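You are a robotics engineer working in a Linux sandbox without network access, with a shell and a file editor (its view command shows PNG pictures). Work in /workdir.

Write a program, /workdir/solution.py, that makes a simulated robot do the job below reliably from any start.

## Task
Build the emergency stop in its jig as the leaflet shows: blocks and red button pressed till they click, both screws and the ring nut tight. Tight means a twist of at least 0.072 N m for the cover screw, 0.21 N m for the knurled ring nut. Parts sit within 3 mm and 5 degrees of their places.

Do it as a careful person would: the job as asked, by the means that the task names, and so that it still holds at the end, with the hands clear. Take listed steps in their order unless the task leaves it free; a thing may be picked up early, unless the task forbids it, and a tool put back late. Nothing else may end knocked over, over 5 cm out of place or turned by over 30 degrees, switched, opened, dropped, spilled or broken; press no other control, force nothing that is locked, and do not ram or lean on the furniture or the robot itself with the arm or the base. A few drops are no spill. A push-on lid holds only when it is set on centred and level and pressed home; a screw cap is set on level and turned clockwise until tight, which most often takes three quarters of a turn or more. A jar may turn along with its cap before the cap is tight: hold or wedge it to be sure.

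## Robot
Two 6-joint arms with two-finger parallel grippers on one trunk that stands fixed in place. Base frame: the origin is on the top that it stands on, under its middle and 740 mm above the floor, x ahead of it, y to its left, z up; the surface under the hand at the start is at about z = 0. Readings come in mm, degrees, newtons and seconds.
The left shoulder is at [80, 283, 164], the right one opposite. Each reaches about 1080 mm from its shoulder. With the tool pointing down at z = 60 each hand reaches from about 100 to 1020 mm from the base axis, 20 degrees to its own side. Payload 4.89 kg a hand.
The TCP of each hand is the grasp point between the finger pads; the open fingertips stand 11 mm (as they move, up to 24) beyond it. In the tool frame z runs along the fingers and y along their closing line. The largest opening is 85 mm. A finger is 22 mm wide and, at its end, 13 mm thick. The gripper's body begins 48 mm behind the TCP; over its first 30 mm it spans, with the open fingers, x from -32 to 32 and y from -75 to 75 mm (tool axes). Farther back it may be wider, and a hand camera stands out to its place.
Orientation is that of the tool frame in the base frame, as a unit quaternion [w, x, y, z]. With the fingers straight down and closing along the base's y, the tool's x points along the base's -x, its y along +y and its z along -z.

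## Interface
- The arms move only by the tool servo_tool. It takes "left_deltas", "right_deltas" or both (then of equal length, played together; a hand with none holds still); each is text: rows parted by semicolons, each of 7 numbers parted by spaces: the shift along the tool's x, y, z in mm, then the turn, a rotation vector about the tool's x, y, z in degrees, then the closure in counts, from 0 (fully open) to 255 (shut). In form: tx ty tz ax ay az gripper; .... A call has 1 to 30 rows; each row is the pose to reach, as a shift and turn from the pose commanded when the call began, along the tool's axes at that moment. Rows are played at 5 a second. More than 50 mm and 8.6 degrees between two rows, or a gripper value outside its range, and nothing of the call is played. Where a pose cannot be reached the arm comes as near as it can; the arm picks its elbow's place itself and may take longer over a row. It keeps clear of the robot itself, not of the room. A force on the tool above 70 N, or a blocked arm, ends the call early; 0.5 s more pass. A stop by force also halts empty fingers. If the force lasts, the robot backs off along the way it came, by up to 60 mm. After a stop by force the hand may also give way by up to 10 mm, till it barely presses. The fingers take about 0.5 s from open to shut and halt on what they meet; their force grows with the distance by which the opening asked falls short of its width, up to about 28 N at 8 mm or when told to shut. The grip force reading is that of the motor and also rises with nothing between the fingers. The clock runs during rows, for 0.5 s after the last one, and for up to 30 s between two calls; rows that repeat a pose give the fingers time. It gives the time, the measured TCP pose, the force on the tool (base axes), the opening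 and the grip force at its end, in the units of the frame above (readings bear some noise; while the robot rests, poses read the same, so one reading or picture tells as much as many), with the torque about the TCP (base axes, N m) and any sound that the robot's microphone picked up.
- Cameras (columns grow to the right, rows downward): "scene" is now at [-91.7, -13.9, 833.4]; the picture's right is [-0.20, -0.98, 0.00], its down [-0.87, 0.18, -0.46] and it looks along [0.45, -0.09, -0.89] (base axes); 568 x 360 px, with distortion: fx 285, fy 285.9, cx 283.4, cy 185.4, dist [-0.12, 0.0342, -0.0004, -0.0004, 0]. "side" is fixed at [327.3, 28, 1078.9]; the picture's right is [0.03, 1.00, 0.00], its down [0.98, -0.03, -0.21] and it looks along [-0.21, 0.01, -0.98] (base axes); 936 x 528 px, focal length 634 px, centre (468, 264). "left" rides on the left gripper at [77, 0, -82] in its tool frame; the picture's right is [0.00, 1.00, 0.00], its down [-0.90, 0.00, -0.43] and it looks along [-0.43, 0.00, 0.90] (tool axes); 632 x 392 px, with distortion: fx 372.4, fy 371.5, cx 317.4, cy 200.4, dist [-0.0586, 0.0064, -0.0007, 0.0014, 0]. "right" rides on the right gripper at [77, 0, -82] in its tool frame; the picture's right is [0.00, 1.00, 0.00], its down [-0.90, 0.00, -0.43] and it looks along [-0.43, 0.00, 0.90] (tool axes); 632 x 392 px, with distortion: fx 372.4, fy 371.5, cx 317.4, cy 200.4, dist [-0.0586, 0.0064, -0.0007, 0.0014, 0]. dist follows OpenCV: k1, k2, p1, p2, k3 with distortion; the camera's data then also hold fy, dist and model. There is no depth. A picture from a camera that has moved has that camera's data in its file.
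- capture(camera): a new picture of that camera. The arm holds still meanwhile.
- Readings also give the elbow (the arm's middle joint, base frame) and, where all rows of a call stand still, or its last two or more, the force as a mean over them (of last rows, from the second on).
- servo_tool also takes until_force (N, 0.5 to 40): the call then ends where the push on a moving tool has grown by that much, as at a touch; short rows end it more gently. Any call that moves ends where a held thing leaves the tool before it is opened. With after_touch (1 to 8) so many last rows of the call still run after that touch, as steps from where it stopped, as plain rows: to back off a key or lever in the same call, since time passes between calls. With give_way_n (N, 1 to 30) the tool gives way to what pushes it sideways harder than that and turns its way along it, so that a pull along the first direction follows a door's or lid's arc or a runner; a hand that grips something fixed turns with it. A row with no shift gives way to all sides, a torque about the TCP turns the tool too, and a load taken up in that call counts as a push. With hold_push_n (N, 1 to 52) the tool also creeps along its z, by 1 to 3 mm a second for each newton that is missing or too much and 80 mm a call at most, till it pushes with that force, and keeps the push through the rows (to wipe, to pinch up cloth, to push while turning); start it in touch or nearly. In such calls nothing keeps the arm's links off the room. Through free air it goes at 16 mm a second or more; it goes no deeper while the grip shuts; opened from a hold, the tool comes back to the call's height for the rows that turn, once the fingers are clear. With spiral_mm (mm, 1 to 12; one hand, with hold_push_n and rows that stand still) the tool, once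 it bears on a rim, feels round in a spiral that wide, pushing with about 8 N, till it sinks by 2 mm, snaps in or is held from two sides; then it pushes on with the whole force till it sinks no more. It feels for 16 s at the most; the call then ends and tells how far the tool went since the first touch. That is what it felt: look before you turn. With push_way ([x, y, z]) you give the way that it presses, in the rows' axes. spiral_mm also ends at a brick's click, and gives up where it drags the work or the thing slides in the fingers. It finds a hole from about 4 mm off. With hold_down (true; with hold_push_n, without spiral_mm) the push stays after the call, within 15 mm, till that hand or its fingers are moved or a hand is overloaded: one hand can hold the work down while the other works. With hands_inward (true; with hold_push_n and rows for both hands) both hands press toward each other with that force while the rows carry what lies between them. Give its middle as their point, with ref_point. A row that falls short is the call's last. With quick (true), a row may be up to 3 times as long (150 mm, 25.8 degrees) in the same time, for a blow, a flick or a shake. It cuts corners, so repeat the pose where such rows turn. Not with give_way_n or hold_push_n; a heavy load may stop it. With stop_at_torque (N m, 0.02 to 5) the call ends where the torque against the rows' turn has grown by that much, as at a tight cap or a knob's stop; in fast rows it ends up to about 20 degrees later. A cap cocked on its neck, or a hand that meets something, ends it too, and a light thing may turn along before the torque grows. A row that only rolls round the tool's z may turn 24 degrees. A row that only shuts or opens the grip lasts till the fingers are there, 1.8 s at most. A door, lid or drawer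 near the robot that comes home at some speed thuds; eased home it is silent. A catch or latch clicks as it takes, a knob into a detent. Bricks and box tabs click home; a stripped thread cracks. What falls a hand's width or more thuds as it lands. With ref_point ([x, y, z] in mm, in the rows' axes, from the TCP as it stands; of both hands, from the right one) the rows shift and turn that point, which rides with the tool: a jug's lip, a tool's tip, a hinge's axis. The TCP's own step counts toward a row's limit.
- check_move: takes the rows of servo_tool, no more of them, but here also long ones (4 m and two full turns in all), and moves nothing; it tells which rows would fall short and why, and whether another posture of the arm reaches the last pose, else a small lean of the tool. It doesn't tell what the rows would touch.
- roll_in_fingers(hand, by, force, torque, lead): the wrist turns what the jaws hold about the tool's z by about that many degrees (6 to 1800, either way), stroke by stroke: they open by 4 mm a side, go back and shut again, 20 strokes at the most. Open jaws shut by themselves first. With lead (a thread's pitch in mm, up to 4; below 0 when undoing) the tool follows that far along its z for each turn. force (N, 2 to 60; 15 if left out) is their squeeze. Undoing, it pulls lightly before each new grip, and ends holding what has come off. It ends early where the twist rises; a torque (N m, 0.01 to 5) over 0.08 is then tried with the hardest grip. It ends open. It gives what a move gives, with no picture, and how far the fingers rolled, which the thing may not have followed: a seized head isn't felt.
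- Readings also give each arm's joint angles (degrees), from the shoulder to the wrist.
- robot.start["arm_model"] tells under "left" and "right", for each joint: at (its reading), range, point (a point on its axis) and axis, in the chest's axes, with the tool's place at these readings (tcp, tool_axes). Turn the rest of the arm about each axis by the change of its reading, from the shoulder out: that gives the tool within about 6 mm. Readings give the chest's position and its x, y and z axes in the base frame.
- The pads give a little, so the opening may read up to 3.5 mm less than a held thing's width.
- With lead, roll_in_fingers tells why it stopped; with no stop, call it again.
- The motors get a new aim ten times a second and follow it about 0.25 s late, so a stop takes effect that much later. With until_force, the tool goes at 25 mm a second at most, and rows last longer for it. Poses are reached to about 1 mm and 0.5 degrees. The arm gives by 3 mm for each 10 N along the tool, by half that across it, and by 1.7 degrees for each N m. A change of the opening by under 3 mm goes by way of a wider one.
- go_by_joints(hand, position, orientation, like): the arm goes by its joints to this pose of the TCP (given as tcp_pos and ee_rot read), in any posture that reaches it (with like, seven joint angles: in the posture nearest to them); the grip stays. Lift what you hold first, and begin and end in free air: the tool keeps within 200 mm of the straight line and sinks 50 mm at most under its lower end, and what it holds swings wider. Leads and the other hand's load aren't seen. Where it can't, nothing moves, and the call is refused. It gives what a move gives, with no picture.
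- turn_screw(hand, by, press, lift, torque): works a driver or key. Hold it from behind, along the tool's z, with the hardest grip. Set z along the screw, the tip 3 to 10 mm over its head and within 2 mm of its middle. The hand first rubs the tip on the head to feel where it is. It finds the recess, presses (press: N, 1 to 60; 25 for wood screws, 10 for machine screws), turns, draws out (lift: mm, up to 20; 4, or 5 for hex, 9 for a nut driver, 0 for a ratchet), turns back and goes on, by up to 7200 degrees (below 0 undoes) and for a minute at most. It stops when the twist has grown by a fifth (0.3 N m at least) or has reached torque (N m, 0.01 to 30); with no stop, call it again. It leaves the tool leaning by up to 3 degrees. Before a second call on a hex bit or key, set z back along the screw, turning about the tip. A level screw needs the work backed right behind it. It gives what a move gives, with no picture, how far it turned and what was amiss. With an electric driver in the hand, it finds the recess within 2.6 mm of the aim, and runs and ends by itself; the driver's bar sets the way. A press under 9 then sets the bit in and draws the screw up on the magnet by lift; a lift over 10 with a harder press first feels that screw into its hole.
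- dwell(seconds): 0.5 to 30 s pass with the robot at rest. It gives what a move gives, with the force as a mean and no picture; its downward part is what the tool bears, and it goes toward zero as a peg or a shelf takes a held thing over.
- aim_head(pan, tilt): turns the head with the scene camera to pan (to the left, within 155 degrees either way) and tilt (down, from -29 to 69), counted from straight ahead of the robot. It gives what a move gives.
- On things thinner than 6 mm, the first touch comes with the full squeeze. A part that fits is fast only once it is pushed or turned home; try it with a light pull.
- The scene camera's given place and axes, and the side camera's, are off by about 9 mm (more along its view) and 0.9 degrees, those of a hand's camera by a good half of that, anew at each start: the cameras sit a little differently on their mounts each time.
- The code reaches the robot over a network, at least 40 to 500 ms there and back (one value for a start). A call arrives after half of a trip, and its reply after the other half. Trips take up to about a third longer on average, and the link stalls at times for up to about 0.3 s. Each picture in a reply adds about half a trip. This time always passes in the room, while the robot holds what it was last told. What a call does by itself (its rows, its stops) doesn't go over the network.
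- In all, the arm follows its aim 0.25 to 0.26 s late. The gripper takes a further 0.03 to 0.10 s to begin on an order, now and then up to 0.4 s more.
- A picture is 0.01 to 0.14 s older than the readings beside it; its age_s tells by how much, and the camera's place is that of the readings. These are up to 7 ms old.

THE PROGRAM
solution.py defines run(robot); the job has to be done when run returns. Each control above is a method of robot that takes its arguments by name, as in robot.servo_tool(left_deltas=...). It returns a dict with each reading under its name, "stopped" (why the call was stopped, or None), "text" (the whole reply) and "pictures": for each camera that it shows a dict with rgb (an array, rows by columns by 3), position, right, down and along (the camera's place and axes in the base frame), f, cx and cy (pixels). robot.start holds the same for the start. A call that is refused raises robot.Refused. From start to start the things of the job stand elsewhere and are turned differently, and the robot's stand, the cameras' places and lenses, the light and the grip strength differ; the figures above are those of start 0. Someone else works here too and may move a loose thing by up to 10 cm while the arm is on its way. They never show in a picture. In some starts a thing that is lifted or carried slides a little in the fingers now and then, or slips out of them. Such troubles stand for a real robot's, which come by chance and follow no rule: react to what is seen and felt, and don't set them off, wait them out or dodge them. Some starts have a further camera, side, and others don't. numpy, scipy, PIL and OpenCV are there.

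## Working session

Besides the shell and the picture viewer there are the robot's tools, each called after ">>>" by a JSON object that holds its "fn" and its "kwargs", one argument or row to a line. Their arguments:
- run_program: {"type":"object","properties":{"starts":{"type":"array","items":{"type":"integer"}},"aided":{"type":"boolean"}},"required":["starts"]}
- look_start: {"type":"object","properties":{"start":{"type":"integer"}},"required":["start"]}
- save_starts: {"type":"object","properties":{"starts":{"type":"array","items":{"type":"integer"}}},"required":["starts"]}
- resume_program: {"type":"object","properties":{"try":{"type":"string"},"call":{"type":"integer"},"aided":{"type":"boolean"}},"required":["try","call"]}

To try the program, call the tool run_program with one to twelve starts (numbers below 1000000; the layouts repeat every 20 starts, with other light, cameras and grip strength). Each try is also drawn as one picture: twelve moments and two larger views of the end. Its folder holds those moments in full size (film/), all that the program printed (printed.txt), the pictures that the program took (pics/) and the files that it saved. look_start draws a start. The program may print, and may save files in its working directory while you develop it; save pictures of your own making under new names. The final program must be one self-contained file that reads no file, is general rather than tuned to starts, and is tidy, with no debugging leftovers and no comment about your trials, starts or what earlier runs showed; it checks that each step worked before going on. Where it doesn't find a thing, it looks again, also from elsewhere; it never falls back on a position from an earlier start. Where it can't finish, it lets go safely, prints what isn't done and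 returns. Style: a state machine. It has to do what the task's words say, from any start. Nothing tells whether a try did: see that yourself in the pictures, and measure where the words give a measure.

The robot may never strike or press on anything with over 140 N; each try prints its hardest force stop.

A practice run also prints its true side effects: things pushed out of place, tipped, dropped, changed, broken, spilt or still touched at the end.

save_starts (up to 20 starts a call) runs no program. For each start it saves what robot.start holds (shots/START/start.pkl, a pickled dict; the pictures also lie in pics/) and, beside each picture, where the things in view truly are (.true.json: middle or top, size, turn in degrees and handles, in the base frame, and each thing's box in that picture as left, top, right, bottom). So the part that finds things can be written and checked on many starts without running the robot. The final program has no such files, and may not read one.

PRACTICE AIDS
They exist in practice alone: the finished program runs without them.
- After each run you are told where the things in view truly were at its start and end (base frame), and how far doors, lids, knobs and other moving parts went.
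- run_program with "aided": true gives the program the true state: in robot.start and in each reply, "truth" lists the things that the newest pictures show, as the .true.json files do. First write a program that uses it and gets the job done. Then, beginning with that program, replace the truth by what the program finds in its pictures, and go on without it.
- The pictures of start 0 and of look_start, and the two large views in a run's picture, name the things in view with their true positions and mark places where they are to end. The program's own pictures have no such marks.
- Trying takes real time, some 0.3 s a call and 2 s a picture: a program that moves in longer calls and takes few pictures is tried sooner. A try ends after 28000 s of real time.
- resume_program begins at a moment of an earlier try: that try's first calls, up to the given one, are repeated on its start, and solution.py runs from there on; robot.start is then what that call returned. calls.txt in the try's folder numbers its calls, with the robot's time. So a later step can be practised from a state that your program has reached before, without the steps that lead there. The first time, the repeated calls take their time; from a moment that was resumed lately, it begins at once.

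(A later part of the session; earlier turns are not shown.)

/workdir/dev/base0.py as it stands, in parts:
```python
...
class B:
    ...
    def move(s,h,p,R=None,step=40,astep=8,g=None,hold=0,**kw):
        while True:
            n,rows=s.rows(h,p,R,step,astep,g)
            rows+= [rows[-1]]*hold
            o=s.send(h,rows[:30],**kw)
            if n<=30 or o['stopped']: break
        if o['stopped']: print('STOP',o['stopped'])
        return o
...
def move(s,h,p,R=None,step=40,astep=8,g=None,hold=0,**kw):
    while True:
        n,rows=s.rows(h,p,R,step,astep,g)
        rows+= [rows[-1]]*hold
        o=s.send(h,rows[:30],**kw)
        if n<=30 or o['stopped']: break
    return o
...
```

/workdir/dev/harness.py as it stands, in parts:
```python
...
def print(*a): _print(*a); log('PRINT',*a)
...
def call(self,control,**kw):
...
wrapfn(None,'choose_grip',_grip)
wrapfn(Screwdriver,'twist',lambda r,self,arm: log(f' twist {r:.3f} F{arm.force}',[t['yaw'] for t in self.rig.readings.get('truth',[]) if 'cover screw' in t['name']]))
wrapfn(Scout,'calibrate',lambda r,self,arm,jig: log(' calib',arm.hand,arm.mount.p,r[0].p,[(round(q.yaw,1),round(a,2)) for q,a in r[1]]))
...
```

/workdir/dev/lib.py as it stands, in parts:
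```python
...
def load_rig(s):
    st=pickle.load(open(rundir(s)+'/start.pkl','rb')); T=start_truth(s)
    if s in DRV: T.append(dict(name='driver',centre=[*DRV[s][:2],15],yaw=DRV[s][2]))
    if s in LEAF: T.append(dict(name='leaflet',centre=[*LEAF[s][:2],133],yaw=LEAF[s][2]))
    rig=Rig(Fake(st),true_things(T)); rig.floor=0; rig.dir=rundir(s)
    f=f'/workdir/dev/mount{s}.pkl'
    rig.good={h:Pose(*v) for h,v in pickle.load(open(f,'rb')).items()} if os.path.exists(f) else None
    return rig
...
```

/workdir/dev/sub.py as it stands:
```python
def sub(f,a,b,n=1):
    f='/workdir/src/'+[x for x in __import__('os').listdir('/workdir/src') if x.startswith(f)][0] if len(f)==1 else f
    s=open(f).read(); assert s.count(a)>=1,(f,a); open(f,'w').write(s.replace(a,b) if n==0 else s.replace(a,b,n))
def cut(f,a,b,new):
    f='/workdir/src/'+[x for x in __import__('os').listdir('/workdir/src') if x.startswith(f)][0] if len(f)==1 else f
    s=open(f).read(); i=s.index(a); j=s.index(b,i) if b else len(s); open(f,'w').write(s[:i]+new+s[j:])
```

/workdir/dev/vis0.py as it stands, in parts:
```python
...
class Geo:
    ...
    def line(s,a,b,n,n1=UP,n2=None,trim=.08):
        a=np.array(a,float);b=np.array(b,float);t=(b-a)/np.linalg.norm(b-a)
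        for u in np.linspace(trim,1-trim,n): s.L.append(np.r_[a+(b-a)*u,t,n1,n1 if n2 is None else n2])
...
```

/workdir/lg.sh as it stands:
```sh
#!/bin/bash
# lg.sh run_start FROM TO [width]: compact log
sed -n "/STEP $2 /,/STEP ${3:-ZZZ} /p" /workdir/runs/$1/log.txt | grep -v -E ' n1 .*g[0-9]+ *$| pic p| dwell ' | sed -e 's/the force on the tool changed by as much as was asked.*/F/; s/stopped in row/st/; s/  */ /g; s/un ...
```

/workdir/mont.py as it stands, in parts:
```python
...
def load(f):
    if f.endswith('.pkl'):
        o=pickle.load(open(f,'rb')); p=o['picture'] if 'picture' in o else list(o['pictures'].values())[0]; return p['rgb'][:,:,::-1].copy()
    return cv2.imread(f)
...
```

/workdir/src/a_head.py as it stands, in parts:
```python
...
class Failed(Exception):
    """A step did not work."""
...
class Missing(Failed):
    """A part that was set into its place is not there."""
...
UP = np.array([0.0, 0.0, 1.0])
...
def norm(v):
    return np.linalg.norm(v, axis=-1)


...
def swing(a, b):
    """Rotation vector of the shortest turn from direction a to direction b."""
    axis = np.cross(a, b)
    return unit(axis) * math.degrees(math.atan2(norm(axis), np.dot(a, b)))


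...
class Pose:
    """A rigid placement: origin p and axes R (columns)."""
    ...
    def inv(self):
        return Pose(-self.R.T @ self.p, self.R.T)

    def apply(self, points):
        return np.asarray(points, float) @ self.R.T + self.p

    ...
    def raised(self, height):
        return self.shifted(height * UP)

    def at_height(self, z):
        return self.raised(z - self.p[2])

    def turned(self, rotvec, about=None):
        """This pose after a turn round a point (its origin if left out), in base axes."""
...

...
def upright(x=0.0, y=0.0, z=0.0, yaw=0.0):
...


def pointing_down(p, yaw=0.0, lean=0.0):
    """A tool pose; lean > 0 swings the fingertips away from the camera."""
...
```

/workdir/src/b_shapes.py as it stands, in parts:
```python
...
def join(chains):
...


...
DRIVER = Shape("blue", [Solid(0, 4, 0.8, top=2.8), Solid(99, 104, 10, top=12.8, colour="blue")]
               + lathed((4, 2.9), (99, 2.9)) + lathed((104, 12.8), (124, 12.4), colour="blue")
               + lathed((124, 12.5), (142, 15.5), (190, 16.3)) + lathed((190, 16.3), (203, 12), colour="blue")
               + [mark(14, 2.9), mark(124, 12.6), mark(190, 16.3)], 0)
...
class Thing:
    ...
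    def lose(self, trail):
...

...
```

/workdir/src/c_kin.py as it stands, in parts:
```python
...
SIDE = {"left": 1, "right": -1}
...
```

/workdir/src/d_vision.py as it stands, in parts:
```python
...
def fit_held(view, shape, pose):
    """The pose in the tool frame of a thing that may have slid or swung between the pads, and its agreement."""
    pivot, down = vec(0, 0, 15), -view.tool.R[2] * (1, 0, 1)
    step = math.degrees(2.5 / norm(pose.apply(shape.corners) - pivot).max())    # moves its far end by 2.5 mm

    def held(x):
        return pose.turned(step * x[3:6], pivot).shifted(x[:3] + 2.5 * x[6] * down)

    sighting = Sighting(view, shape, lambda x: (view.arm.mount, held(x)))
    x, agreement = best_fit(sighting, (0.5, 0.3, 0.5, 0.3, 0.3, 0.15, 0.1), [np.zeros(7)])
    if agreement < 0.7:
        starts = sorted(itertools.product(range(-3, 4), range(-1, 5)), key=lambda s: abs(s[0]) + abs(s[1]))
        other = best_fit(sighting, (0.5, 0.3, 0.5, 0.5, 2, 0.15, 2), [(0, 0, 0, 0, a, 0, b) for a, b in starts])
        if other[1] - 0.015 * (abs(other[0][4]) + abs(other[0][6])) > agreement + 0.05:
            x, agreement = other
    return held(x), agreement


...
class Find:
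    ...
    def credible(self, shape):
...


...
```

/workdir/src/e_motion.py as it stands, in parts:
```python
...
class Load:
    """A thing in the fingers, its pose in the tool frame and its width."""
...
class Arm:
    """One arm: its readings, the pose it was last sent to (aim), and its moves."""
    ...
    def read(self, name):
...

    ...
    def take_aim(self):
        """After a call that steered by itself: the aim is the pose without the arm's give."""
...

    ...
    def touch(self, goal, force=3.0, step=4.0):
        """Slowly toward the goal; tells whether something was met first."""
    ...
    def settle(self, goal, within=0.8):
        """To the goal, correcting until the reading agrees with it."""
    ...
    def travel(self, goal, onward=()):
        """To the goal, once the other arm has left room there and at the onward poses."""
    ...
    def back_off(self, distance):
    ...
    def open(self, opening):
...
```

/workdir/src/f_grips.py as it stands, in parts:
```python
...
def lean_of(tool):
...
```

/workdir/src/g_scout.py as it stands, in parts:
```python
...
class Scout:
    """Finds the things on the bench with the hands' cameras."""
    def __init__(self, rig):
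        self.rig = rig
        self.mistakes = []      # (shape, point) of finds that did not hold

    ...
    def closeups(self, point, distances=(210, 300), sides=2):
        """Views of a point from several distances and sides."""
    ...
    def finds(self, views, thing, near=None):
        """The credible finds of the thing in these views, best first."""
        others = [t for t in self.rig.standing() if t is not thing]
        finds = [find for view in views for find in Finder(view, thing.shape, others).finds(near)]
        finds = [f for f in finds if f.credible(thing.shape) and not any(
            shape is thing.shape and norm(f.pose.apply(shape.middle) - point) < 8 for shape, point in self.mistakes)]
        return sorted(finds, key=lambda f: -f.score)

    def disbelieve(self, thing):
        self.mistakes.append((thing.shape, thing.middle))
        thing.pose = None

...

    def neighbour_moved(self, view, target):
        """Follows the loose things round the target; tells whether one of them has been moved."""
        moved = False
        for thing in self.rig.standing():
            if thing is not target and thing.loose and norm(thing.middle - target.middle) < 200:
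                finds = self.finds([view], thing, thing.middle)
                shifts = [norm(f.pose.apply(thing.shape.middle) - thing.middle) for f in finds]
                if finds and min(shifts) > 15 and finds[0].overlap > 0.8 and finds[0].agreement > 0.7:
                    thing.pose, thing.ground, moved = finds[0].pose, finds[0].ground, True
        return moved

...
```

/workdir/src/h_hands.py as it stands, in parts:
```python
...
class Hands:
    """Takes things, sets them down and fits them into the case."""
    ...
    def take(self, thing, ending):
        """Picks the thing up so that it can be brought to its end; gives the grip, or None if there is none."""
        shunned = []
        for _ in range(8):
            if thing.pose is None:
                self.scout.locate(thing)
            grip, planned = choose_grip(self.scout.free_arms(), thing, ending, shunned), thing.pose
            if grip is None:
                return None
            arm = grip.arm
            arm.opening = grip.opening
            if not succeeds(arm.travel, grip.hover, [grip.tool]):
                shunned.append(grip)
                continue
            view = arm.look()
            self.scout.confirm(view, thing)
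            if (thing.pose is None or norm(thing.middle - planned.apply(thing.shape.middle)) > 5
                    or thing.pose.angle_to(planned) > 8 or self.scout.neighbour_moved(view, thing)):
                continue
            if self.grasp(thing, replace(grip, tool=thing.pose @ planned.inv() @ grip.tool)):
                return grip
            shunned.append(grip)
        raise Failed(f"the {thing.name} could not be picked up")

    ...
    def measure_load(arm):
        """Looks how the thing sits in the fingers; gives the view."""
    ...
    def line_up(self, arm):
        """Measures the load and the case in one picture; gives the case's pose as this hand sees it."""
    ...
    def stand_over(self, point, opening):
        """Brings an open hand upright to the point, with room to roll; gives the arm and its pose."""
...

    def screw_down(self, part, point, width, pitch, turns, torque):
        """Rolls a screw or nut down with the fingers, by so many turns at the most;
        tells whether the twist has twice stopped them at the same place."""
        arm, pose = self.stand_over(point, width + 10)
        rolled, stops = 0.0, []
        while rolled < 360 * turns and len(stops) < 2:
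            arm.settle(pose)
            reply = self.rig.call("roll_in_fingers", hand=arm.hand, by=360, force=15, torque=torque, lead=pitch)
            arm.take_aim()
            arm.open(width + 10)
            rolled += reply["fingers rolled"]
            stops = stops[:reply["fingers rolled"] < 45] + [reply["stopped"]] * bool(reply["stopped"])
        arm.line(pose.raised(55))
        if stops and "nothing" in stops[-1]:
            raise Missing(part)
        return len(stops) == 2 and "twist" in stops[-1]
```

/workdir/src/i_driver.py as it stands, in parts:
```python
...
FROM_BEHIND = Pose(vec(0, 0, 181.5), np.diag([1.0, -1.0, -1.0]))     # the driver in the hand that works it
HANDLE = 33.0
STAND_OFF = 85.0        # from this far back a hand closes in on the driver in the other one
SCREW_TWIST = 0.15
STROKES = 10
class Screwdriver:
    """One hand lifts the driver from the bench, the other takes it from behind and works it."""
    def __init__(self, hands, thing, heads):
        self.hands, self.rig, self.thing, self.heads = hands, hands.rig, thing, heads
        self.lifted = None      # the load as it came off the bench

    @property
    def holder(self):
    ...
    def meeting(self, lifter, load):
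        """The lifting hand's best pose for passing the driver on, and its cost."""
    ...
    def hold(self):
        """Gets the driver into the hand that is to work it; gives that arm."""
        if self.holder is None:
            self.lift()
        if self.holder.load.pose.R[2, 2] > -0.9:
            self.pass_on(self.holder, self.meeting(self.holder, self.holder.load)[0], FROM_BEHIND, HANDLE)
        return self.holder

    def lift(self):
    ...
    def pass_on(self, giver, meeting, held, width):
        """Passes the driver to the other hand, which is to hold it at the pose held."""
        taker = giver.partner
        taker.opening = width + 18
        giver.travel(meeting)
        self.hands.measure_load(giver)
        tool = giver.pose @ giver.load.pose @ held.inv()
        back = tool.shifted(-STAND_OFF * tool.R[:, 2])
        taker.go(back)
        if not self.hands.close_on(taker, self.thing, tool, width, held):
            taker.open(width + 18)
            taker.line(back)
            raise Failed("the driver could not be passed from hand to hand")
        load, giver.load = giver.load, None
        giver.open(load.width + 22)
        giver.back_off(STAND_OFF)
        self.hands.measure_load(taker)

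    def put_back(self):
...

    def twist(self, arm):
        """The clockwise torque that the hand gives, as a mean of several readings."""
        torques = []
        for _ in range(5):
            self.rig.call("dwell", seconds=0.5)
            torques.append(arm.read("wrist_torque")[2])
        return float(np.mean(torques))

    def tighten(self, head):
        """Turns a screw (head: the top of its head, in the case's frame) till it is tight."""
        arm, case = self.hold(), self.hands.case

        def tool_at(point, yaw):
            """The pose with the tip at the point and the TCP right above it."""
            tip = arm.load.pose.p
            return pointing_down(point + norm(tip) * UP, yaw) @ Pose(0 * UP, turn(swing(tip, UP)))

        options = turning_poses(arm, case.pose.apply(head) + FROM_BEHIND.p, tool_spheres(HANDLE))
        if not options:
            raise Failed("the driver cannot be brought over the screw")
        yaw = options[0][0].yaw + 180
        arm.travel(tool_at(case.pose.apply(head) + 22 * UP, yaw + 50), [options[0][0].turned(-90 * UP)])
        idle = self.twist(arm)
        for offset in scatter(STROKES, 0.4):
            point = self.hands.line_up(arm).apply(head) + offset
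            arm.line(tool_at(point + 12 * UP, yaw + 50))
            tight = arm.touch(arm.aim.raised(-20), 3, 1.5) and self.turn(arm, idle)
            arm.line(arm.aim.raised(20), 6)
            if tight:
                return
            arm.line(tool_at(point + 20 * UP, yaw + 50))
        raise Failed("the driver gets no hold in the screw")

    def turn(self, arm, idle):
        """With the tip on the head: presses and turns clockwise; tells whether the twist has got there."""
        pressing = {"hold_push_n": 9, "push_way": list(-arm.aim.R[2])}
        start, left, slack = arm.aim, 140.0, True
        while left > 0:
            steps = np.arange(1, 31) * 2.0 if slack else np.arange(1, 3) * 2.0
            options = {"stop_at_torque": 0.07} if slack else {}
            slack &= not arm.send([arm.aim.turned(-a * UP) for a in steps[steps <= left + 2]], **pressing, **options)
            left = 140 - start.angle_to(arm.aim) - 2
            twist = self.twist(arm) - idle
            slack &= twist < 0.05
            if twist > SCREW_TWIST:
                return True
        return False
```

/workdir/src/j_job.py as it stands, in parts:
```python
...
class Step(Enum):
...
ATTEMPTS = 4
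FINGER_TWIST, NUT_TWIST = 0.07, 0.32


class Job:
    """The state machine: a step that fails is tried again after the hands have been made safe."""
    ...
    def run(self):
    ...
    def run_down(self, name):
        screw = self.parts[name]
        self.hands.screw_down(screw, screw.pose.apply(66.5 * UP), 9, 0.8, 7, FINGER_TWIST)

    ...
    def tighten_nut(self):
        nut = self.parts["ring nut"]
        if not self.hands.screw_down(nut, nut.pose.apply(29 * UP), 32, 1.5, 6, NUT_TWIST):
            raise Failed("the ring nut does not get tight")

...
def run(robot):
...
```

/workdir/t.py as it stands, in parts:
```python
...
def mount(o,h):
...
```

```bash
cd /workdir; cat > /tmp/e1.py <<'EOF'
exec(open('/workdir/dev/sub.py').read())
cut('h','    def screw_down(','NOPE_END','') if False else None
s=open('/workdir/src/h_hands.py').read()
i=s.index('    def screw_down(')
s=s[:i]+'''    def screw_down(self, part, point, width, pitch, angle, torque):
        """Rolls a screw or nut down with the fingers, by that angle at the most;
        tells whether the twist has twice stopped them at the same place."""
        arm, pose = self.stand_over(point, width + 10)
        rolled, stops = 0.0, []
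        while rolled < angle - 10 and len(stops) < 2:
            arm.settle(pose)
            reply = self.rig.call("roll_in_fingers", hand=arm.hand, by=min(360.0, angle - rolled),
                                  force=15, torque=torque, lead=pitch)
            arm.take_aim()
            arm.open(width + 10)
            rolled += reply["fingers rolled"]
            stops = stops[:reply["fingers rolled"] < 45] + [reply["stopped"]] * bool(reply["stopped"])
        arm.line(pose.raised(55))
        if stops and "nothing" in stops[-1] and rolled < 360:
            raise Missing(part)
        return len(stops) == 2 and "twist" in stops[-1]
'''
open('/workdir/src/h_hands.py','w').write(s)
sub('j','screw.pose.apply(66.5 * UP), 9, 0.8, 7, FINGER_TWIST','screw.pose.apply(66 * UP), 9, 0.8, RUN_DOWN, FINGER_TWIST')
sub('j','32, 1.5, 6, NUT_TWIST','32, 1.5, 6 * 360, NUT_TWIST')
sub('j','FINGER_TWIST, NUT_TWIST = 0.07, 0.32','FINGER_TWIST, NUT_TWIST = 0.07, 0.32\nRUN_DOWN = 2070.0       # so far the fingers turn a screw; then its head is too low for them')
sub('i','SCREW_TWIST = 0.15','SPACING = 41.5          # between the two hands along the handle\nSCREW_TWIST = 0.135')
sub('i','''        self.lifted = None      # the load as it came off the bench
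''','''        self.lifted = None      # the load as it came off the bench
        self.length = None      # from the working hand's TCP to the tip
''')
sub('i','''        if self.holder.load.pose.R[2, 2] > -0.9:
            self.pass_on(self.holder, self.meeting(self.holder, self.holder.load)[0], FROM_BEHIND, HANDLE)
''','''        if self.holder.load.pose.R[2, 2] > -0.9:
            self.pass_on(self.holder, self.meeting(self.holder, self.holder.load)[0], FROM_BEHIND, HANDLE)
            self.length = self.holder.load.pose.p[2]
''')
sub('i','''        self.hands.measure_load(giver)
        tool = giver.pose''','''        if held is FROM_BEHIND:
            self.hands.measure_load(giver)
        apart = held.inv().p[2] - giver.load.pose.inv().p[2]
        held = held @ upright(z=-np.sign(apart) * max(SPACING - abs(apart), 0))
        tool = giver.pose''')
sub('i','''        giver.back_off(STAND_OFF)
        self.hands.measure_load(taker)
''','''        giver.back_off(STAND_OFF)
        taker.open(0)
''')
sub('i','''            point = self.hands.line_up(arm).apply(head) + offset
            arm.line(tool_at(point + 12 * UP, yaw + 50))
            tight = arm.touch(arm.aim.raised(-20), 3, 1.5) and self.turn(arm, idle)
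            arm.line(arm.aim.raised(20), 6)
            if tight:
                return
''','''            point = self.hands.line_up(arm).apply(head) + offset
            self.keep_length(arm)
            arm.touch(tool_at(point + 16 * UP, yaw + 50))
            if arm.touch(arm.aim.raised(-28), 3, 1.5):
                self.length = arm.pose.p[2] - point[2] - 1
                self.keep_length(arm)
                tight = self.turn(arm, idle[0])
                self.draw_out(arm, idle[1])
                if tight:
                    return
''')
sub('i','''        idle = self.twist(arm)
''','''        idle = self.effort(arm)
''')
sub('i','''arm.travel(tool_at(case.pose.apply(head) + 22 * UP''','''arm.travel(tool_at(case.pose.apply(head) + 26 * UP''')
sub('i','''            arm.line(tool_at(point + 20 * UP, yaw + 50))
''','''            arm.line(arm.aim.raised(14))
            arm.line(tool_at(point + 22 * UP, yaw + 50))
''')
cut('i','    def twist(','    def tighten(','''    def effort(self, arm):
        """The clockwise twist that the hand gives and the weight that it bears, as means of several readings."""
        readings = []
        for _ in range(5):
            self.rig.call("dwell", seconds=0.5)
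            readings.append((arm.read("wrist_torque")[2], -arm.force[2]))
        return np.mean(readings, axis=0)

    def keep_length(self, arm):
        """A picture tells the tip's direction better than its distance: moves it along the line of sight."""
        pose, eye = arm.load.pose, arm.mount.p
        tip = eye + (pose.p - eye) * (self.length - eye[2]) / (pose.p[2] - eye[2])
        arm.load.pose = Pose(tip, turn(swing(pose.p, tip)) @ pose.R)

''')
sub('i','twist = self.twist(arm) - idle','twist = self.effort(arm)[0] - idle')
s=open('/workdir/src/i_driver.py').read()
s+='''
    def draw_out(self, arm, idle):
        """Lifts the tip out of the recess; a tip that is still twisted sticks and would take the case along."""
        low = arm.pose
        for _ in range(4):
            low = low.turned(3 * UP)
            arm.line(low, 6, rest=1)
            arm.line(low.raised(6), 2)
            if self.effort(arm)[1] < idle + 1:
                return
            arm.touch(low, 6, 1.5)
        raise Failed("the driver sticks in the screw")
'''
open('/workdir/src/i_driver.py','w').write(s)
sub('d','''starts = sorted(itertools.product(range(-3, 4), range(-1, 5))''','''starts = sorted(itertools.product(range(-3, 4), range(-1, 4))''')
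sub('d','''        if other[1] - 0.015 * (abs(other[0][4]) + abs(other[0][6])) > agreement + 0.05:
''','''        if other[0][6] < 3.6 and other[1] - 0.015 * (abs(other[0][4]) + abs(other[0][6])) > agreement + 0.05:
''')
EOF
python3 /tmp/e1.py; sed -i "s/wrapfn(Screwdriver,'twist',lambda r,self,arm: log(f' twist {r:.3f} F{arm.force}'/wrapfn(Screwdriver,'effort',lambda r,self,arm: log(f' twist {r[0]:.3f} wt {r[1]:.1f} tip {arm.load.pose.p}'/" dev/harness.py; export OMP_NUM_THREADS=1 OPENBLAS_NUM_THREADS=1; python3 dev/t_held.py screw '034_start6' | head; cat dev/t_plan.py; cat dev/truth.py; ./lg.sh 036_start3 TERMINAL ZZZ | head -60
```

```text
/034_start6/p029 r at [-0.   0.4 59.8] err(tool) [0.  0.5 0.7] prior err [0.3 0.4 0.3] a0.70 0.0s
/034_start6/p034 l at [11.6  0.3 56.3] err(tool) [ 5.5  0.2 -1.6] prior err [0.7 0.  1.9] a0.69 0.7s
exec(open('/workdir/dev/lib.py').read())
for s in map(int,sys.argv[1:]):
    st=pickle.load(open(f'shots/{s}/start.pkl','rb')); things=true_things(start_truth(s)); rob=Fake(st); rig=Rig(rob,things); rig.floor=0
    for t in things: t.doubt=max(t.doubt,1)
    case=[t for t in things if t.name=='case'][0]
    for h,a in rig.arms.items(): a.line(a.aim.at_height(430))
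    for h,a in rig.arms.items(): a.travel(pointing_down([230,190*SIDE[h],480],180))
    out=[]
    for name,seat,per,allow in [('contact',upright(-9,0,10,90),180,0),('contact',upright(9,0,10,90),180,0),('terminal',upright(31,0,10,90),180,0),('cover',upright(0,0,30,0),180,0),
        ('screw',upright(49,0,24),15,7),('screw',upright(-49,0,24),15,7),('ring',upright(0,0,64),180,3),('nut',upright(0,0,68),15,5),('button',upright(0,0,67.5),15,0)]:
        t0=time.time()
        seats=[(case.pose@seat.turned([0,0,a]).raised(allow),0) for a in range(0,360,per)]
        G=[(choose_grip(rig.arms.values(),t,seats),t) for t in things if t.name==name]; G=[g for g in G if g[0]]
        t1=time.time()
        if not G: out.append(f'{name} NONE'); continue
        g,t=min(G,key=lambda g:g[0].cost); a=g.arm; msg=''
        try:
            a.make_room([g.tool,g.hover],tool_spheres(g.opening)); a.travel(g.hover,g.opening); a.line(g.tool); a.load=Load(t,g.tool.inv()@t.pose,g.width); a.opening=g.width; a.line(g.tool.raised(50))
            a.make_room([g.end,g.end.raised(60)]); a.travel(g.end.raised(60)); a.line(g.end); a.load=None; a.line(g.end.raised(60))
        except Blocked as e: msg=str(e); a.load=None
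        things.remove(t); case.shape=case.shape.carrying(t.shape,seat)
        out.append(f'{name} {a.hand[0]} y{tyaw(g.tool)} l{lean_of(g.tool):.0f} w{g.width}/{g.opening} >{tyaw(g.end)} c{g.cost:.0f} {t1-t0:.1f}+{time.time()-t1:.1f}s {msg}')
    print(s,rob.n,rob.rows,'\n    '.join(['']+out))
def true_things(T):
    """Things from a list of truth entries (upright parts)."""
    out=[]; seen=set()
    for t in T:
        key=(t['name'],tuple(t['centre']))
        if key in seen: continue
        seen.add(key); n=t['name']; x,y,z=t['centre']; yaw=t['yaw']
        if n=='contact block': out.append(Thing('contact',CONTACT,upright(x,y,0,yaw+90)))
        elif n=='terminal block': out.append(Thing('terminal',TERMINAL,upright(x,y,0,yaw+90)))
        elif n=='switch cover': out.append(Thing('cover',COVER,upright(x,y,0,yaw)))
        elif 'nut' in n: out.append(Thing('nut',NUT,upright(x,y,30,yaw),30))
        elif 'button' in n: out.append(Thing('button',BUTTON,upright(x,y,20,yaw),30))
        elif n=='leaflet':
            out.append(Thing('leaflet',LEAFLET,upright(x,y,0,yaw+90)@Pose(vec(-92,0,0),turn([0,27,0])),0,15))
        elif 'driver' in n:
            R=turn([0,0,yaw+180])@turn([0,87.5,0]); out.append(Thing('driver',DRIVER,Pose(vec(x,y,15)-101.5*R[:,2]-1.5*UP,R)))
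        elif 'ring' in n:
            s=1 if yaw<0 else -1; out.append(Thing('ring',RING,upright(x,y,42,yaw),30))
            out.append(Thing('tray',TRAY,upright(x-28*s,y-35*s,0,yaw)))
            out.append(Thing('jig',JIG,upright(x-28*s,y+215*s,0,yaw)))
            out.append(Thing('case',CASE,upright(x-28*s,y+215*s,0,yaw)))
            for dy in(15,-25): out.append(Thing('screw',SCREW,upright(x-68*s,y+dy*s,5,yaw),30))
    return out
STEP TERMINAL call 88 t234 real 233
 grip terminal block None
 grip terminal block None
PRINT Trouble with the terminal block: no hand can bring the terminal block to its place
STEP TERMINAL call 88 t234 real 234
 #89 t240 l n20 [190.9 136.6 327.1] y-69 l0.6 F[ 0.6 -0.9 -0.1] w85.5 g0 
 #90 t244 l n16 [231.1 190. 481.1] y-180 l0.2 F[1. 0.4 0.2] w85.5 g0 
 finds terminal block []
 spot terminal block False
 #92 t249 r n15 [ 230.3 -188.6 481.2] y-180 l0.1 F[-0.1 -0.5 0.3] w85.3 g0 
 finds terminal block []
 spot terminal block False
 #94 t256 l n21 [230.3 189.6 479.5] y-16 l0.2 F[ 0.2 -0.2 0.6] w85.5 g0 
 #95 t258 l n4 [229.8 189.8 479.5] y0 l0.2 F[ 0.3 -0.8 0.6] w85.5 g0 
 finds terminal block []
 spot terminal block False
 #97 t263 r n21 [ 230. -189.8 480. ] y16 l0.4 F[-0.4 0.1 -0.5] w85.3 g0 
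 #98 t265 r n4 [ 229.7 -189.8 480. ] y0 l0.3 F[-0.1 -0.1 0.1] w85.3 g0 
 finds terminal block []
 spot terminal block False
 #100 t269 l n14 [199.8 299.8 479.4] y90 l0.1 F[ 0. -0.5 -0.8] w85.5 g0 
 finds terminal block []
 spot terminal block False
 #102 t273 r n14 [ 200.3 -300. 480.8] y-90 l0.2 F[-0.7 -1. 0. ] w85.3 g0 
 finds terminal block []
 spot terminal block False
 #104 t279 l n21 [319.1 136.1 480.5] y-75 l0.2 F[-0.2 -0.4 1. ] w85.5 g0 
 #105 t281 l n4 [329.2 119.4 479.7] y-90 l0.2 F[-0.4 0. -0.1] w85.5 g0 
 finds terminal block []
 spot terminal block False
 #107 t286 r n21 [ 319.6 -135.7 480.1] y74 l0.1 F[-0.2 0.3 -0.1] w85.3 g0 
 #108 t288 r n4 [ 329.6 -120.2 479.7] y90 l0.0 F[ 0.2 -0.1 0.3] w85.3 g0 
 finds terminal block []
 spot terminal block False
 blocked: the left arm has no room at its goal
 blocked: the right arm has no room at its goal
 #110 t291 l n8 [381.2 261.4 482. ] y-135 l0.1 F[0.3 0. 0. ] w85.5 g0 
 finds terminal block [(0.82, 0.71), (0.82, 0.65)]
 spot terminal block (array([ 73.2, 301.9, 6. ]), 180, 90)
 grip terminal block None
 grip terminal block None
PRINT Trouble with the terminal block: no hand can bring the terminal block to its place
STEP TERMINAL call 111 t291 real 279
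 #112 t296 l n8 [229. 190. 478.8] y180 l0.1 F[0.1 0.5 0.3] w85.5 g0 
 finds terminal block []
 spot terminal block False
 #114 t301 r n14 [ 229.9 -190. 478.7] y-180 l0.4 F[-0.2 -0.1 -0.3] w85.3 g0 
 finds terminal block []
 spot terminal block False
 #116 t307 l n21 [230.1 188.9 478. ] y-16 l0.1 F[0.3 0.6 0.4] w85.5 g0 
 #117 t309 l n4 [230.7 189.7 480. ] y0 l0.1 F[ 0.1 -0.3 -0.3] w85.5 g0 
 finds terminal block []
 spot terminal block False
 #119 t314 r n21 [ 230.2 -189.1 479.8] y16 l0.1 F[-0.6 0.1 -0.2] w85.3 g0 
 #120 t316 r n4 [ 230.1 -189.1 479.7] y0 l0.1 F[-0.3 -0.7 0.3] w85.3 g0 
 finds terminal block []
 spot terminal block False
 #122 t320 l n14 [200. 299.9 479.6] y90 l0.2 F[-0.2 0.2 0.7] w85.5 g0 
 finds terminal block []
 spot terminal block False
```

```bash
cd /workdir; ls runs/036_start3/ | grep job; grep -E 'spot|confirm|grip|PRINT|STEP' runs/036_start3/log.txt | head -50; python3 - <<'EOF'
import json,glob
for s in (3,7,17,18):
    T=[]
    for f in glob.glob(f'/workdir/shots/{s}/pics/*.true.json'): T+=json.load(open(f))['things']
    print(s,sorted({(t['name'],tuple(t['centre']),t['yaw']) for t in T}))
EOF
```

```text
job_0000_SURVEY.pkl
job_0043_FIRST_CONTACT.pkl
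job_0052_FIRST_CONTACT.pkl
job_0069_SECOND_CONTACT.pkl
job_0088_TERMINAL.pkl
job_0111_TERMINAL.pkl
job_0154_TERMINAL.pkl
STEP SURVEY call 0 t0 real 0
 spot jig (array([121.5,  50.4,  15. ]), 90, 0)
STEP CALIBRATE call 14 t32 real 29
STEP INVENTORY call 39 t107 real 93
 spot tray (array([ 130.1, -199.3,   15. ]), 90, 0)
 spot screwdriver (array([ 254.7, -217.7,   14.1]), 76, 88)
 spot first contact block (array([265.5,  68.9,  21. ]), 40, 0)
 spot second contact block (array([ 16.3, 131.1,  21. ]), 68, 0)
 spot terminal block (array([ 80.1, 303.7,  19. ]), 112, 90)
 spot cover (array([179.7, 264.8,  25. ]), 114, 0)
 spot legend ring (array([ 157.8, -164.4,   44. ]), 90, 0)
 spot ring nut (array([ 159.4, -239. ,   35.5]), 90, 0)
 spot red button (array([  92.5, -245.4,   38. ]), 90, 0)
 spot first screw (array([  90.2, -150. ,   27. ]), 90, 0)
 spot second screw (array([  90.2, -190. ,   27. ]), 90, 0)
STEP FIRST_CONTACT call 43 t137 real 152
 grip first contact block right y-50 l0 w32 o50 c24 end [130.   40.9  60. ] y90 l0
 confirm first contact block [265.7  68.2  21. ] y39.7 t0 TRUE [265.  68.  21.] y130.0 t0 err [0.7 0.2 0. ]
PRINT Trouble with the first contact block: the first contact block has left the right hand
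STEP FIRST_CONTACT call 52 t158 real 167
 spot first contact block (array([249.8,  63.2,  21. ]), 53, 0)
 grip first contact block right y-37 l0 w32 o50 c20 end [130.   40.9  60. ] y90 l0
 confirm first contact block [249.8  63.1  21. ] y54.4 t0 TRUE [249.  63.  21.] y145.0 t0 err [0.8 0.1 0. ]
STEP SECOND_CONTACT call 69 t191 real 196
 grip second contact block left y-22 l0 w32 o50 c41 end [130.   58.9  60. ] y90 l0
 confirm second contact block [ 16.4 129.9  21. ] y67.0 t0 TRUE [ 16. 130.  21.] y-22.0 t0 err [ 0.4 -0.1  0. ]
STEP TERMINAL call 88 t234 real 233
 grip terminal block None
 grip terminal block None
PRINT Trouble with the terminal block: no hand can bring the terminal block to its place
STEP TERMINAL call 88 t234 real 234
 spot terminal block False
 spot terminal block False
 spot terminal block False
 spot terminal block False
 spot terminal block False
 spot terminal block False
 spot terminal block False
 spot terminal block False
 spot terminal block (array([ 73.2, 301.9,   6. ]), 180, 90)
 grip terminal block None
 grip terminal block None
PRINT Trouble with the terminal block: no hand can bring the terminal block to its place
STEP TERMINAL call 111 t291 real 279
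 spot terminal block False
 spot terminal block False
 spot terminal block False
 spot terminal block False
 spot terminal block False
 spot terminal block False
3 [('contact block', (16.0, 130.0, 21.0), -22.0), ('contact block', (265.0, 68.0, 21.0), 130.0), ('knurled ring nut', (161.0, -239.0, 36.0), 93.0), ('leaflet', (519.0, 36.0, 133.0), -95.0), ('legend ring', (158.0, -165.0, 44.0), -90.0), ('mushroom button', (95.0, -245.0, 38.0), 90.0), ('switch cover', (179.0, 265.0, 25.0), -65.0), ('terminal block', (82.0, 302.0, 20.0), -158.0)]
7 [('contact block', (39.0, 174.0, 21.0), 145.0), ('contact block', (69.0, 263.0, 21.0), -167.0), ('cover screw', (90.0, -190.0, 27.0), 90.0), ('cover screw', (90.0, -150.0, 27.0), 90.0), ('cross screwdriver', (274.0, -215.0, 15.0), -76.0), ('knurled ring nut', (159.0, -248.0, 36.0), 101.0), ('leaflet', (457.0, -54.0, 133.0), -83.0), ('legend ring', (158.0, -165.0, 44.0), -90.0), ('mushroom button', (95.0, -245.0, 38.0), 90.0), ('switch case', (130.0, 49.0, 20.0), -90.0), ('switch cover', (234.0, 230.0, 25.0), -103.0), ('terminal block', (13.0, 284.0, 20.0), -68.0)]
17 [('contact block', (105.0, -292.0, 21.0), 167.0), ('contact block', (315.0, -386.0, 21.0), 92.0), ('knurled ring nut', (146.0, 248.0, 36.0), 27.0), ('legend ring', (142.0, 165.0, 44.0), 90.0), ('mushroom button', (205.0, 245.0, 38.0), -90.0), ('switch case', (170.0, -49.0, 20.0), 90.0), ('switch cover', (267.0, -263.0, 25.0), -63.0), ('terminal block', (84.0, -178.0, 20.0), 117.0)]
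18 [('contact block', (62.0, 242.0, 21.0), 28.0), ('contact block', (218.0, 215.0, 21.0), -34.0), ('cross screwdriver', (307.0, -180.0, 15.0), -55.0), ('knurled ring nut', (154.0, -241.0, 36.0), 73.0), ('leaflet', (517.0, 54.0, 133.0), -87.0), ('legend ring', (158.0, -165.0, 44.0), -90.0), ('mushroom button', (95.0, -245.0, 38.0), 90.0), ('switch cover', (263.0, 54.0, 25.0), 52.0), ('terminal block', (31.0, 87.0, 20.0), 19.0)]
```

>>> {"fn": "look_start", "kwargs": {
  "start": 3
}}

```text
t: 0.0
left_tcp_pos: [401.7, 507.7, 317.0]
left_ee_rot: [0.0, 0.0, 1.0, 0.0]
left_contact_force: [0.0, 0.4, 0.0]
left_wrist_torque: [0.0, 0.04, 0.01]
left_width: 85.2
left_gripper_force: 0.1
left_joint angles: [-36.8, -23.0, 0.0, 112.4, 89.5, 90.0, -36.7]
left_elbow: [-70.1, 317.0, 554.4]
right_tcp_pos: [560.9, 19.0, 309.9]
right_ee_rot: [0.001, 0.0, 1.0, 0.0]
right_contact_force: [-0.4, -0.2, 0.0]
right_wrist_torque: [0.03, 0.02, 0.03]
right_width: 85.2
right_gripper_force: 0.0
right_joint angles: [29.6, 22.1, 0.0, 68.7, 90.9, 90.0, 29.6]
right_elbow: [195.3, -334.2, 556.6]
chest position: [-0.1, 0.1, 164.1]
chest axes: [[1.0, 0.0, 0.0], [0.0, 1.0, 0.0], [0.0, 0.0, 1.0]]
head pan, tilt: [5.1, 71.7]
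pictures: runs/037_start3/pics/000_scene.png, runs/037_start3/pics/000_right.png, runs/037_start3/pics/000_left.png, runs/037_start3/pics/000_side.png
```

View /workdir/runs/037_start3/pics/000_scene.png

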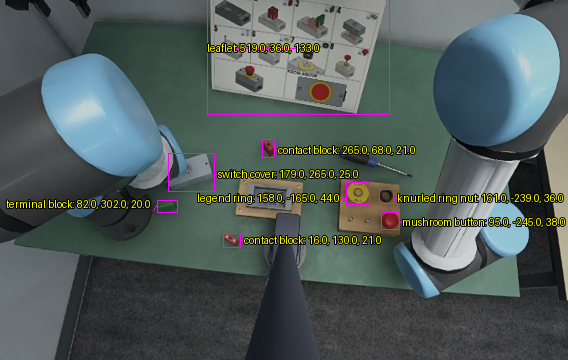

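```bash
cd /workdir; python3 build.py dev/harness.py; cat build.py; cat dev/t_find.py | head -40; ls runs/036_start3/*.pkl | wc -l
```

```text
import sys,glob
skip=[a[1:] for a in sys.argv[1:] if a.startswith('-')]
files=[f for f in sorted(glob.glob('/workdir/src/*.py')) if not any(k in f for k in skip)]+[a for a in sys.argv[1:] if not a.startswith('-')]
open('/workdir/solution.py','w').write(''.join(open(f).read() for f in files))
exec(open('/workdir/dev/lib.py').read())
bad=[]
for s in map(int,sys.argv[1:]):
    rig=load_rig(s); truth=rig.things; by={t.name:t for t in truth}; t0=time.time()
    for h,a in rig.arms.items(): a.mount=rig.good[h]
    SV=[load_view(rig,n) for n in('sl180','sr180','sl0','sr0')]
    known=[by['jig'],by['case']]; out=[]
    known+=[t for t in truth if t.name=='leaflet']
    for name,shape in [('tray',TRAY),('ring',RING),('button',BUTTON),('cover',COVER),('driver',DRIVER),('contact',CONTACT),('contact',CONTACT),('terminal',TERMINAL),('nut',NUT)]:
        F=sorted([f for v in SV for f in Finder(v,shape,known).finds()],key=lambda f:-f.score)
        if not F: out.append(f'{name} NONE'); continue
        f=F[0]; t=Thing(name,shape,f.pose,f.ground); known.append(t)
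        C=[o for o in truth if o.name==name]
        if not C: out.append(f'{name} {f.pose.p} {f.pose.yaw:.0f}'); continue
        e=min(norm(o.middle-t.middle) for o in C); o=min(C,key=lambda o:norm(o.middle-t.middle))
        dy=wrap(o.pose.yaw-f.pose.yaw,shape.period if shape.period else 360) if shape.period or name=='driver' else 0
        other=[g for g in F if min(norm(o.middle-g.pose.apply(shape.middle)) for o in C)>30][:1]
        out.append(f'{name[:4]} {e:.1f}/{dy:.0f} {f.overlap:.2f}/{f.agreement:.1f}'+(f' [{other[0].overlap:.2f}/{other[0].agreement:.1f}]' if other and other[0].overlap>.45 else '')+(' TILT' if abs(f.pose.tilt-o.pose.tilt)>5 else ''))
        if e>(25 if name=='leaflet' else 5) or abs(dy)>10: bad.append(overlay(SV[0],[(shape,f.pose)],3,380,True))
    print(s,'; '.join(out),round(time.time()-t0,1))
if bad: sheet(bad[:15],5)
83
```

```bash
cd /workdir; cat > /tmp/e2.py <<'EOF'
exec(open('/workdir/dev/sub.py').read())
sub('h','''            if grip is None:
                return None
            arm = grip.arm
''','''            if grip is None:
                if thing.doubt <= 1:
                    return None
                self.scout.examine(thing)
                continue
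            arm = grip.arm
''')
sub('g','''    def neighbour_moved(''','''    def examine(self, thing):
        """Looks at a thing closely from several sides; one that is not there loses its pose."""
        middle = thing.middle
        finds = self.finds(list(self.closeups(middle, (200, 260))), thing, middle)
        finds = [f for f in finds if norm(f.pose.apply(thing.shape.middle) - middle) < 25] or finds
        if not finds:
            return thing.lose(middle)
        thing.pose, thing.ground, thing.doubt = finds[0].pose, finds[0].ground, 1.0

    def neighbour_moved(''')
sub('g','''        self.mistakes = []      # (shape, point) of finds that did not hold''','''        self.mistakes = []      # finds that did not hold, as things''')
sub('g','''        finds = [f for f in finds if f.credible(thing.shape) and not any(
            shape is thing.shape and norm(f.pose.apply(shape.middle) - point) < 8 for shape, point in self.mistakes)]
''','''        wrong = [t for t in self.mistakes if t.shape is thing.shape]
        finds = [f for f in finds if f.credible(thing.shape) and not any(
            norm(f.pose.apply(t.shape.middle) - t.middle) < 8 and abs(f.pose.R[2] @ t.pose.R[2]) > 0.9 for t in wrong)]
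''')
sub('g','self.mistakes.append((thing.shape, thing.middle))','self.mistakes.append(replace(thing))')
EOF
python3 /tmp/e2.py
cat > dev/dry.py <<'EOF'
exec(open('/workdir/dev/lib.py').read())
import builtins
NOTE=[]
def close_on(arm,thing,tool,width,held):
    arm.line(tool); arm.opening=0; arm.rig.robot.hold[arm.hand]=width; arm.open(0); arm.load=Load(thing,held,width,tool); return True
Hands.close_on=staticmethod(close_on)
Hands.measure_load=staticmethod(lambda arm:None)
Hands.line_up=lambda s,arm:s.case.pose
def press_in(s,arm,seat,bottom): arm.line(arm.aim.at_height(bottom)); return True
Hands.press_in=press_in
Arm.look=lambda s:None
Scout.confirm=lambda s,v,t:setattr(t,'doubt',1.0)
def examine(s,t): NOTE.append('examine'); list(s.closeups(t.middle,(200,260))); t.doubt=1.0
Scout.examine=examine
Scout.neighbour_moved=lambda *a:False
def locate(s,t): raise SystemExit('locate '+t.name)
Scout.locate=locate
Job.check_seated=lambda *a:None
Screwdriver.effort=lambda s,a:(0,0)
def tturn(s,arm,idle): arm.line(arm.aim.turned(-140*UP)); return True
Screwdriver.turn=tturn
_touch=Arm.touch
def touch(s,goal,force=3.0,step=4.0):
    if s.load and s.load.thing.shape is DRIVER and s.load.pose.R[2,2]<-.9 and step==1.5 and force==3: _touch(s,goal.at_height(68+182.5)); return True
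    if s.load and force==3 and step==1.5: return _touch(s,goal.raised(4))
    return _touch(s,goal,force,step)
Arm.touch=touch
_cg=choose_grip
def choose_grip(arms,thing,*a):
    g=_cg(arms,thing,*a); NOTE.append(f"{thing.name.replace(' ','')[:9]}:"+(f'{g.arm.hand[0]}{lean_of(g.tool):.0f}>{lean_of(g.end):.0f}w{g.width}c{g.cost:.0f}' if g else 'NONE')); return g
_sd=Hands.set_down
def set_down(s,arm,pose): NOTE.append(f'down{pose.p.round()}'); _sd(s,arm,pose)
Hands.set_down=set_down
_su=succeeds
def succeeds(move,*a):
    try: move(*a)
    except Blocked as e: NOTE.append(f'[{e}]'); return False
    return True
class Dry(Fake):
    def __init__(s,st): super().__init__(st); s.hold={'left':0,'right':0}
    def servo_tool(s,**kw):
        super().servo_tool(**kw)
        for h in SIDE:
            if s.now[h+'_width']<1: s.now[h+'_width']=s.hold[h]
        return dict(s.now)
    def roll_in_fingers(s,**kw): return {**s.now,'fingers rolled':kw['by'] if kw['lead']<1 else 10,'stopped':None if kw['lead']<1 else 'twist'}
def setup(s,move=None):
    rig0=load_rig(s); rob=Dry(rig0.robot.start); job=Job(rob); T=list(rig0.things)
    for t in job.rig.things:
        o=next(o for o in T if o.shape is t.shape); T.remove(o); t.pose,t.ground,t.doubt=o.pose,o.ground,2.0*t.loose
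    job.rig.things+=T; job.rig.floor=0
    for t in T: t.doubt=5
    for a in job.rig.arms.values(): a.line(a.aim.at_height(430))
    for h,a in job.rig.arms.items(): a.travel(pointing_down([230,190*SIDE[h],480],180))
    job.step=Step.FIRST_CONTACT
    return job
if __name__=='__main__':
  for s in map(int,sys.argv[1:]):
    t0=time.time(); NOTE.clear(); job=setup(s)
    try: job.run()
    except SystemExit as e: print(e)
    print(s,job.rig.robot.n,job.rig.robot.rows,f'{time.time()-t0:.0f}s',' '.join(NOTE),flush=True)
EOF
export OMP_NUM_THREADS=1 OPENBLAS_NUM_THREADS=1; (python3 dev/dry.py 3 7 0 1 2 4 5 6 8 9 > /tmp/d1.txt 2>&1 &  python3 dev/dry.py 17 18 10 11 12 13 14 15 16 19 > /tmp/d2.txt 2>&1; wait); cat /tmp/d1.txt /tmp/d2.txt
```

```text
Still running in the background as job /tmp/bash_jobs.1000/5b2e1a6ff4bc (pid 1574).
```

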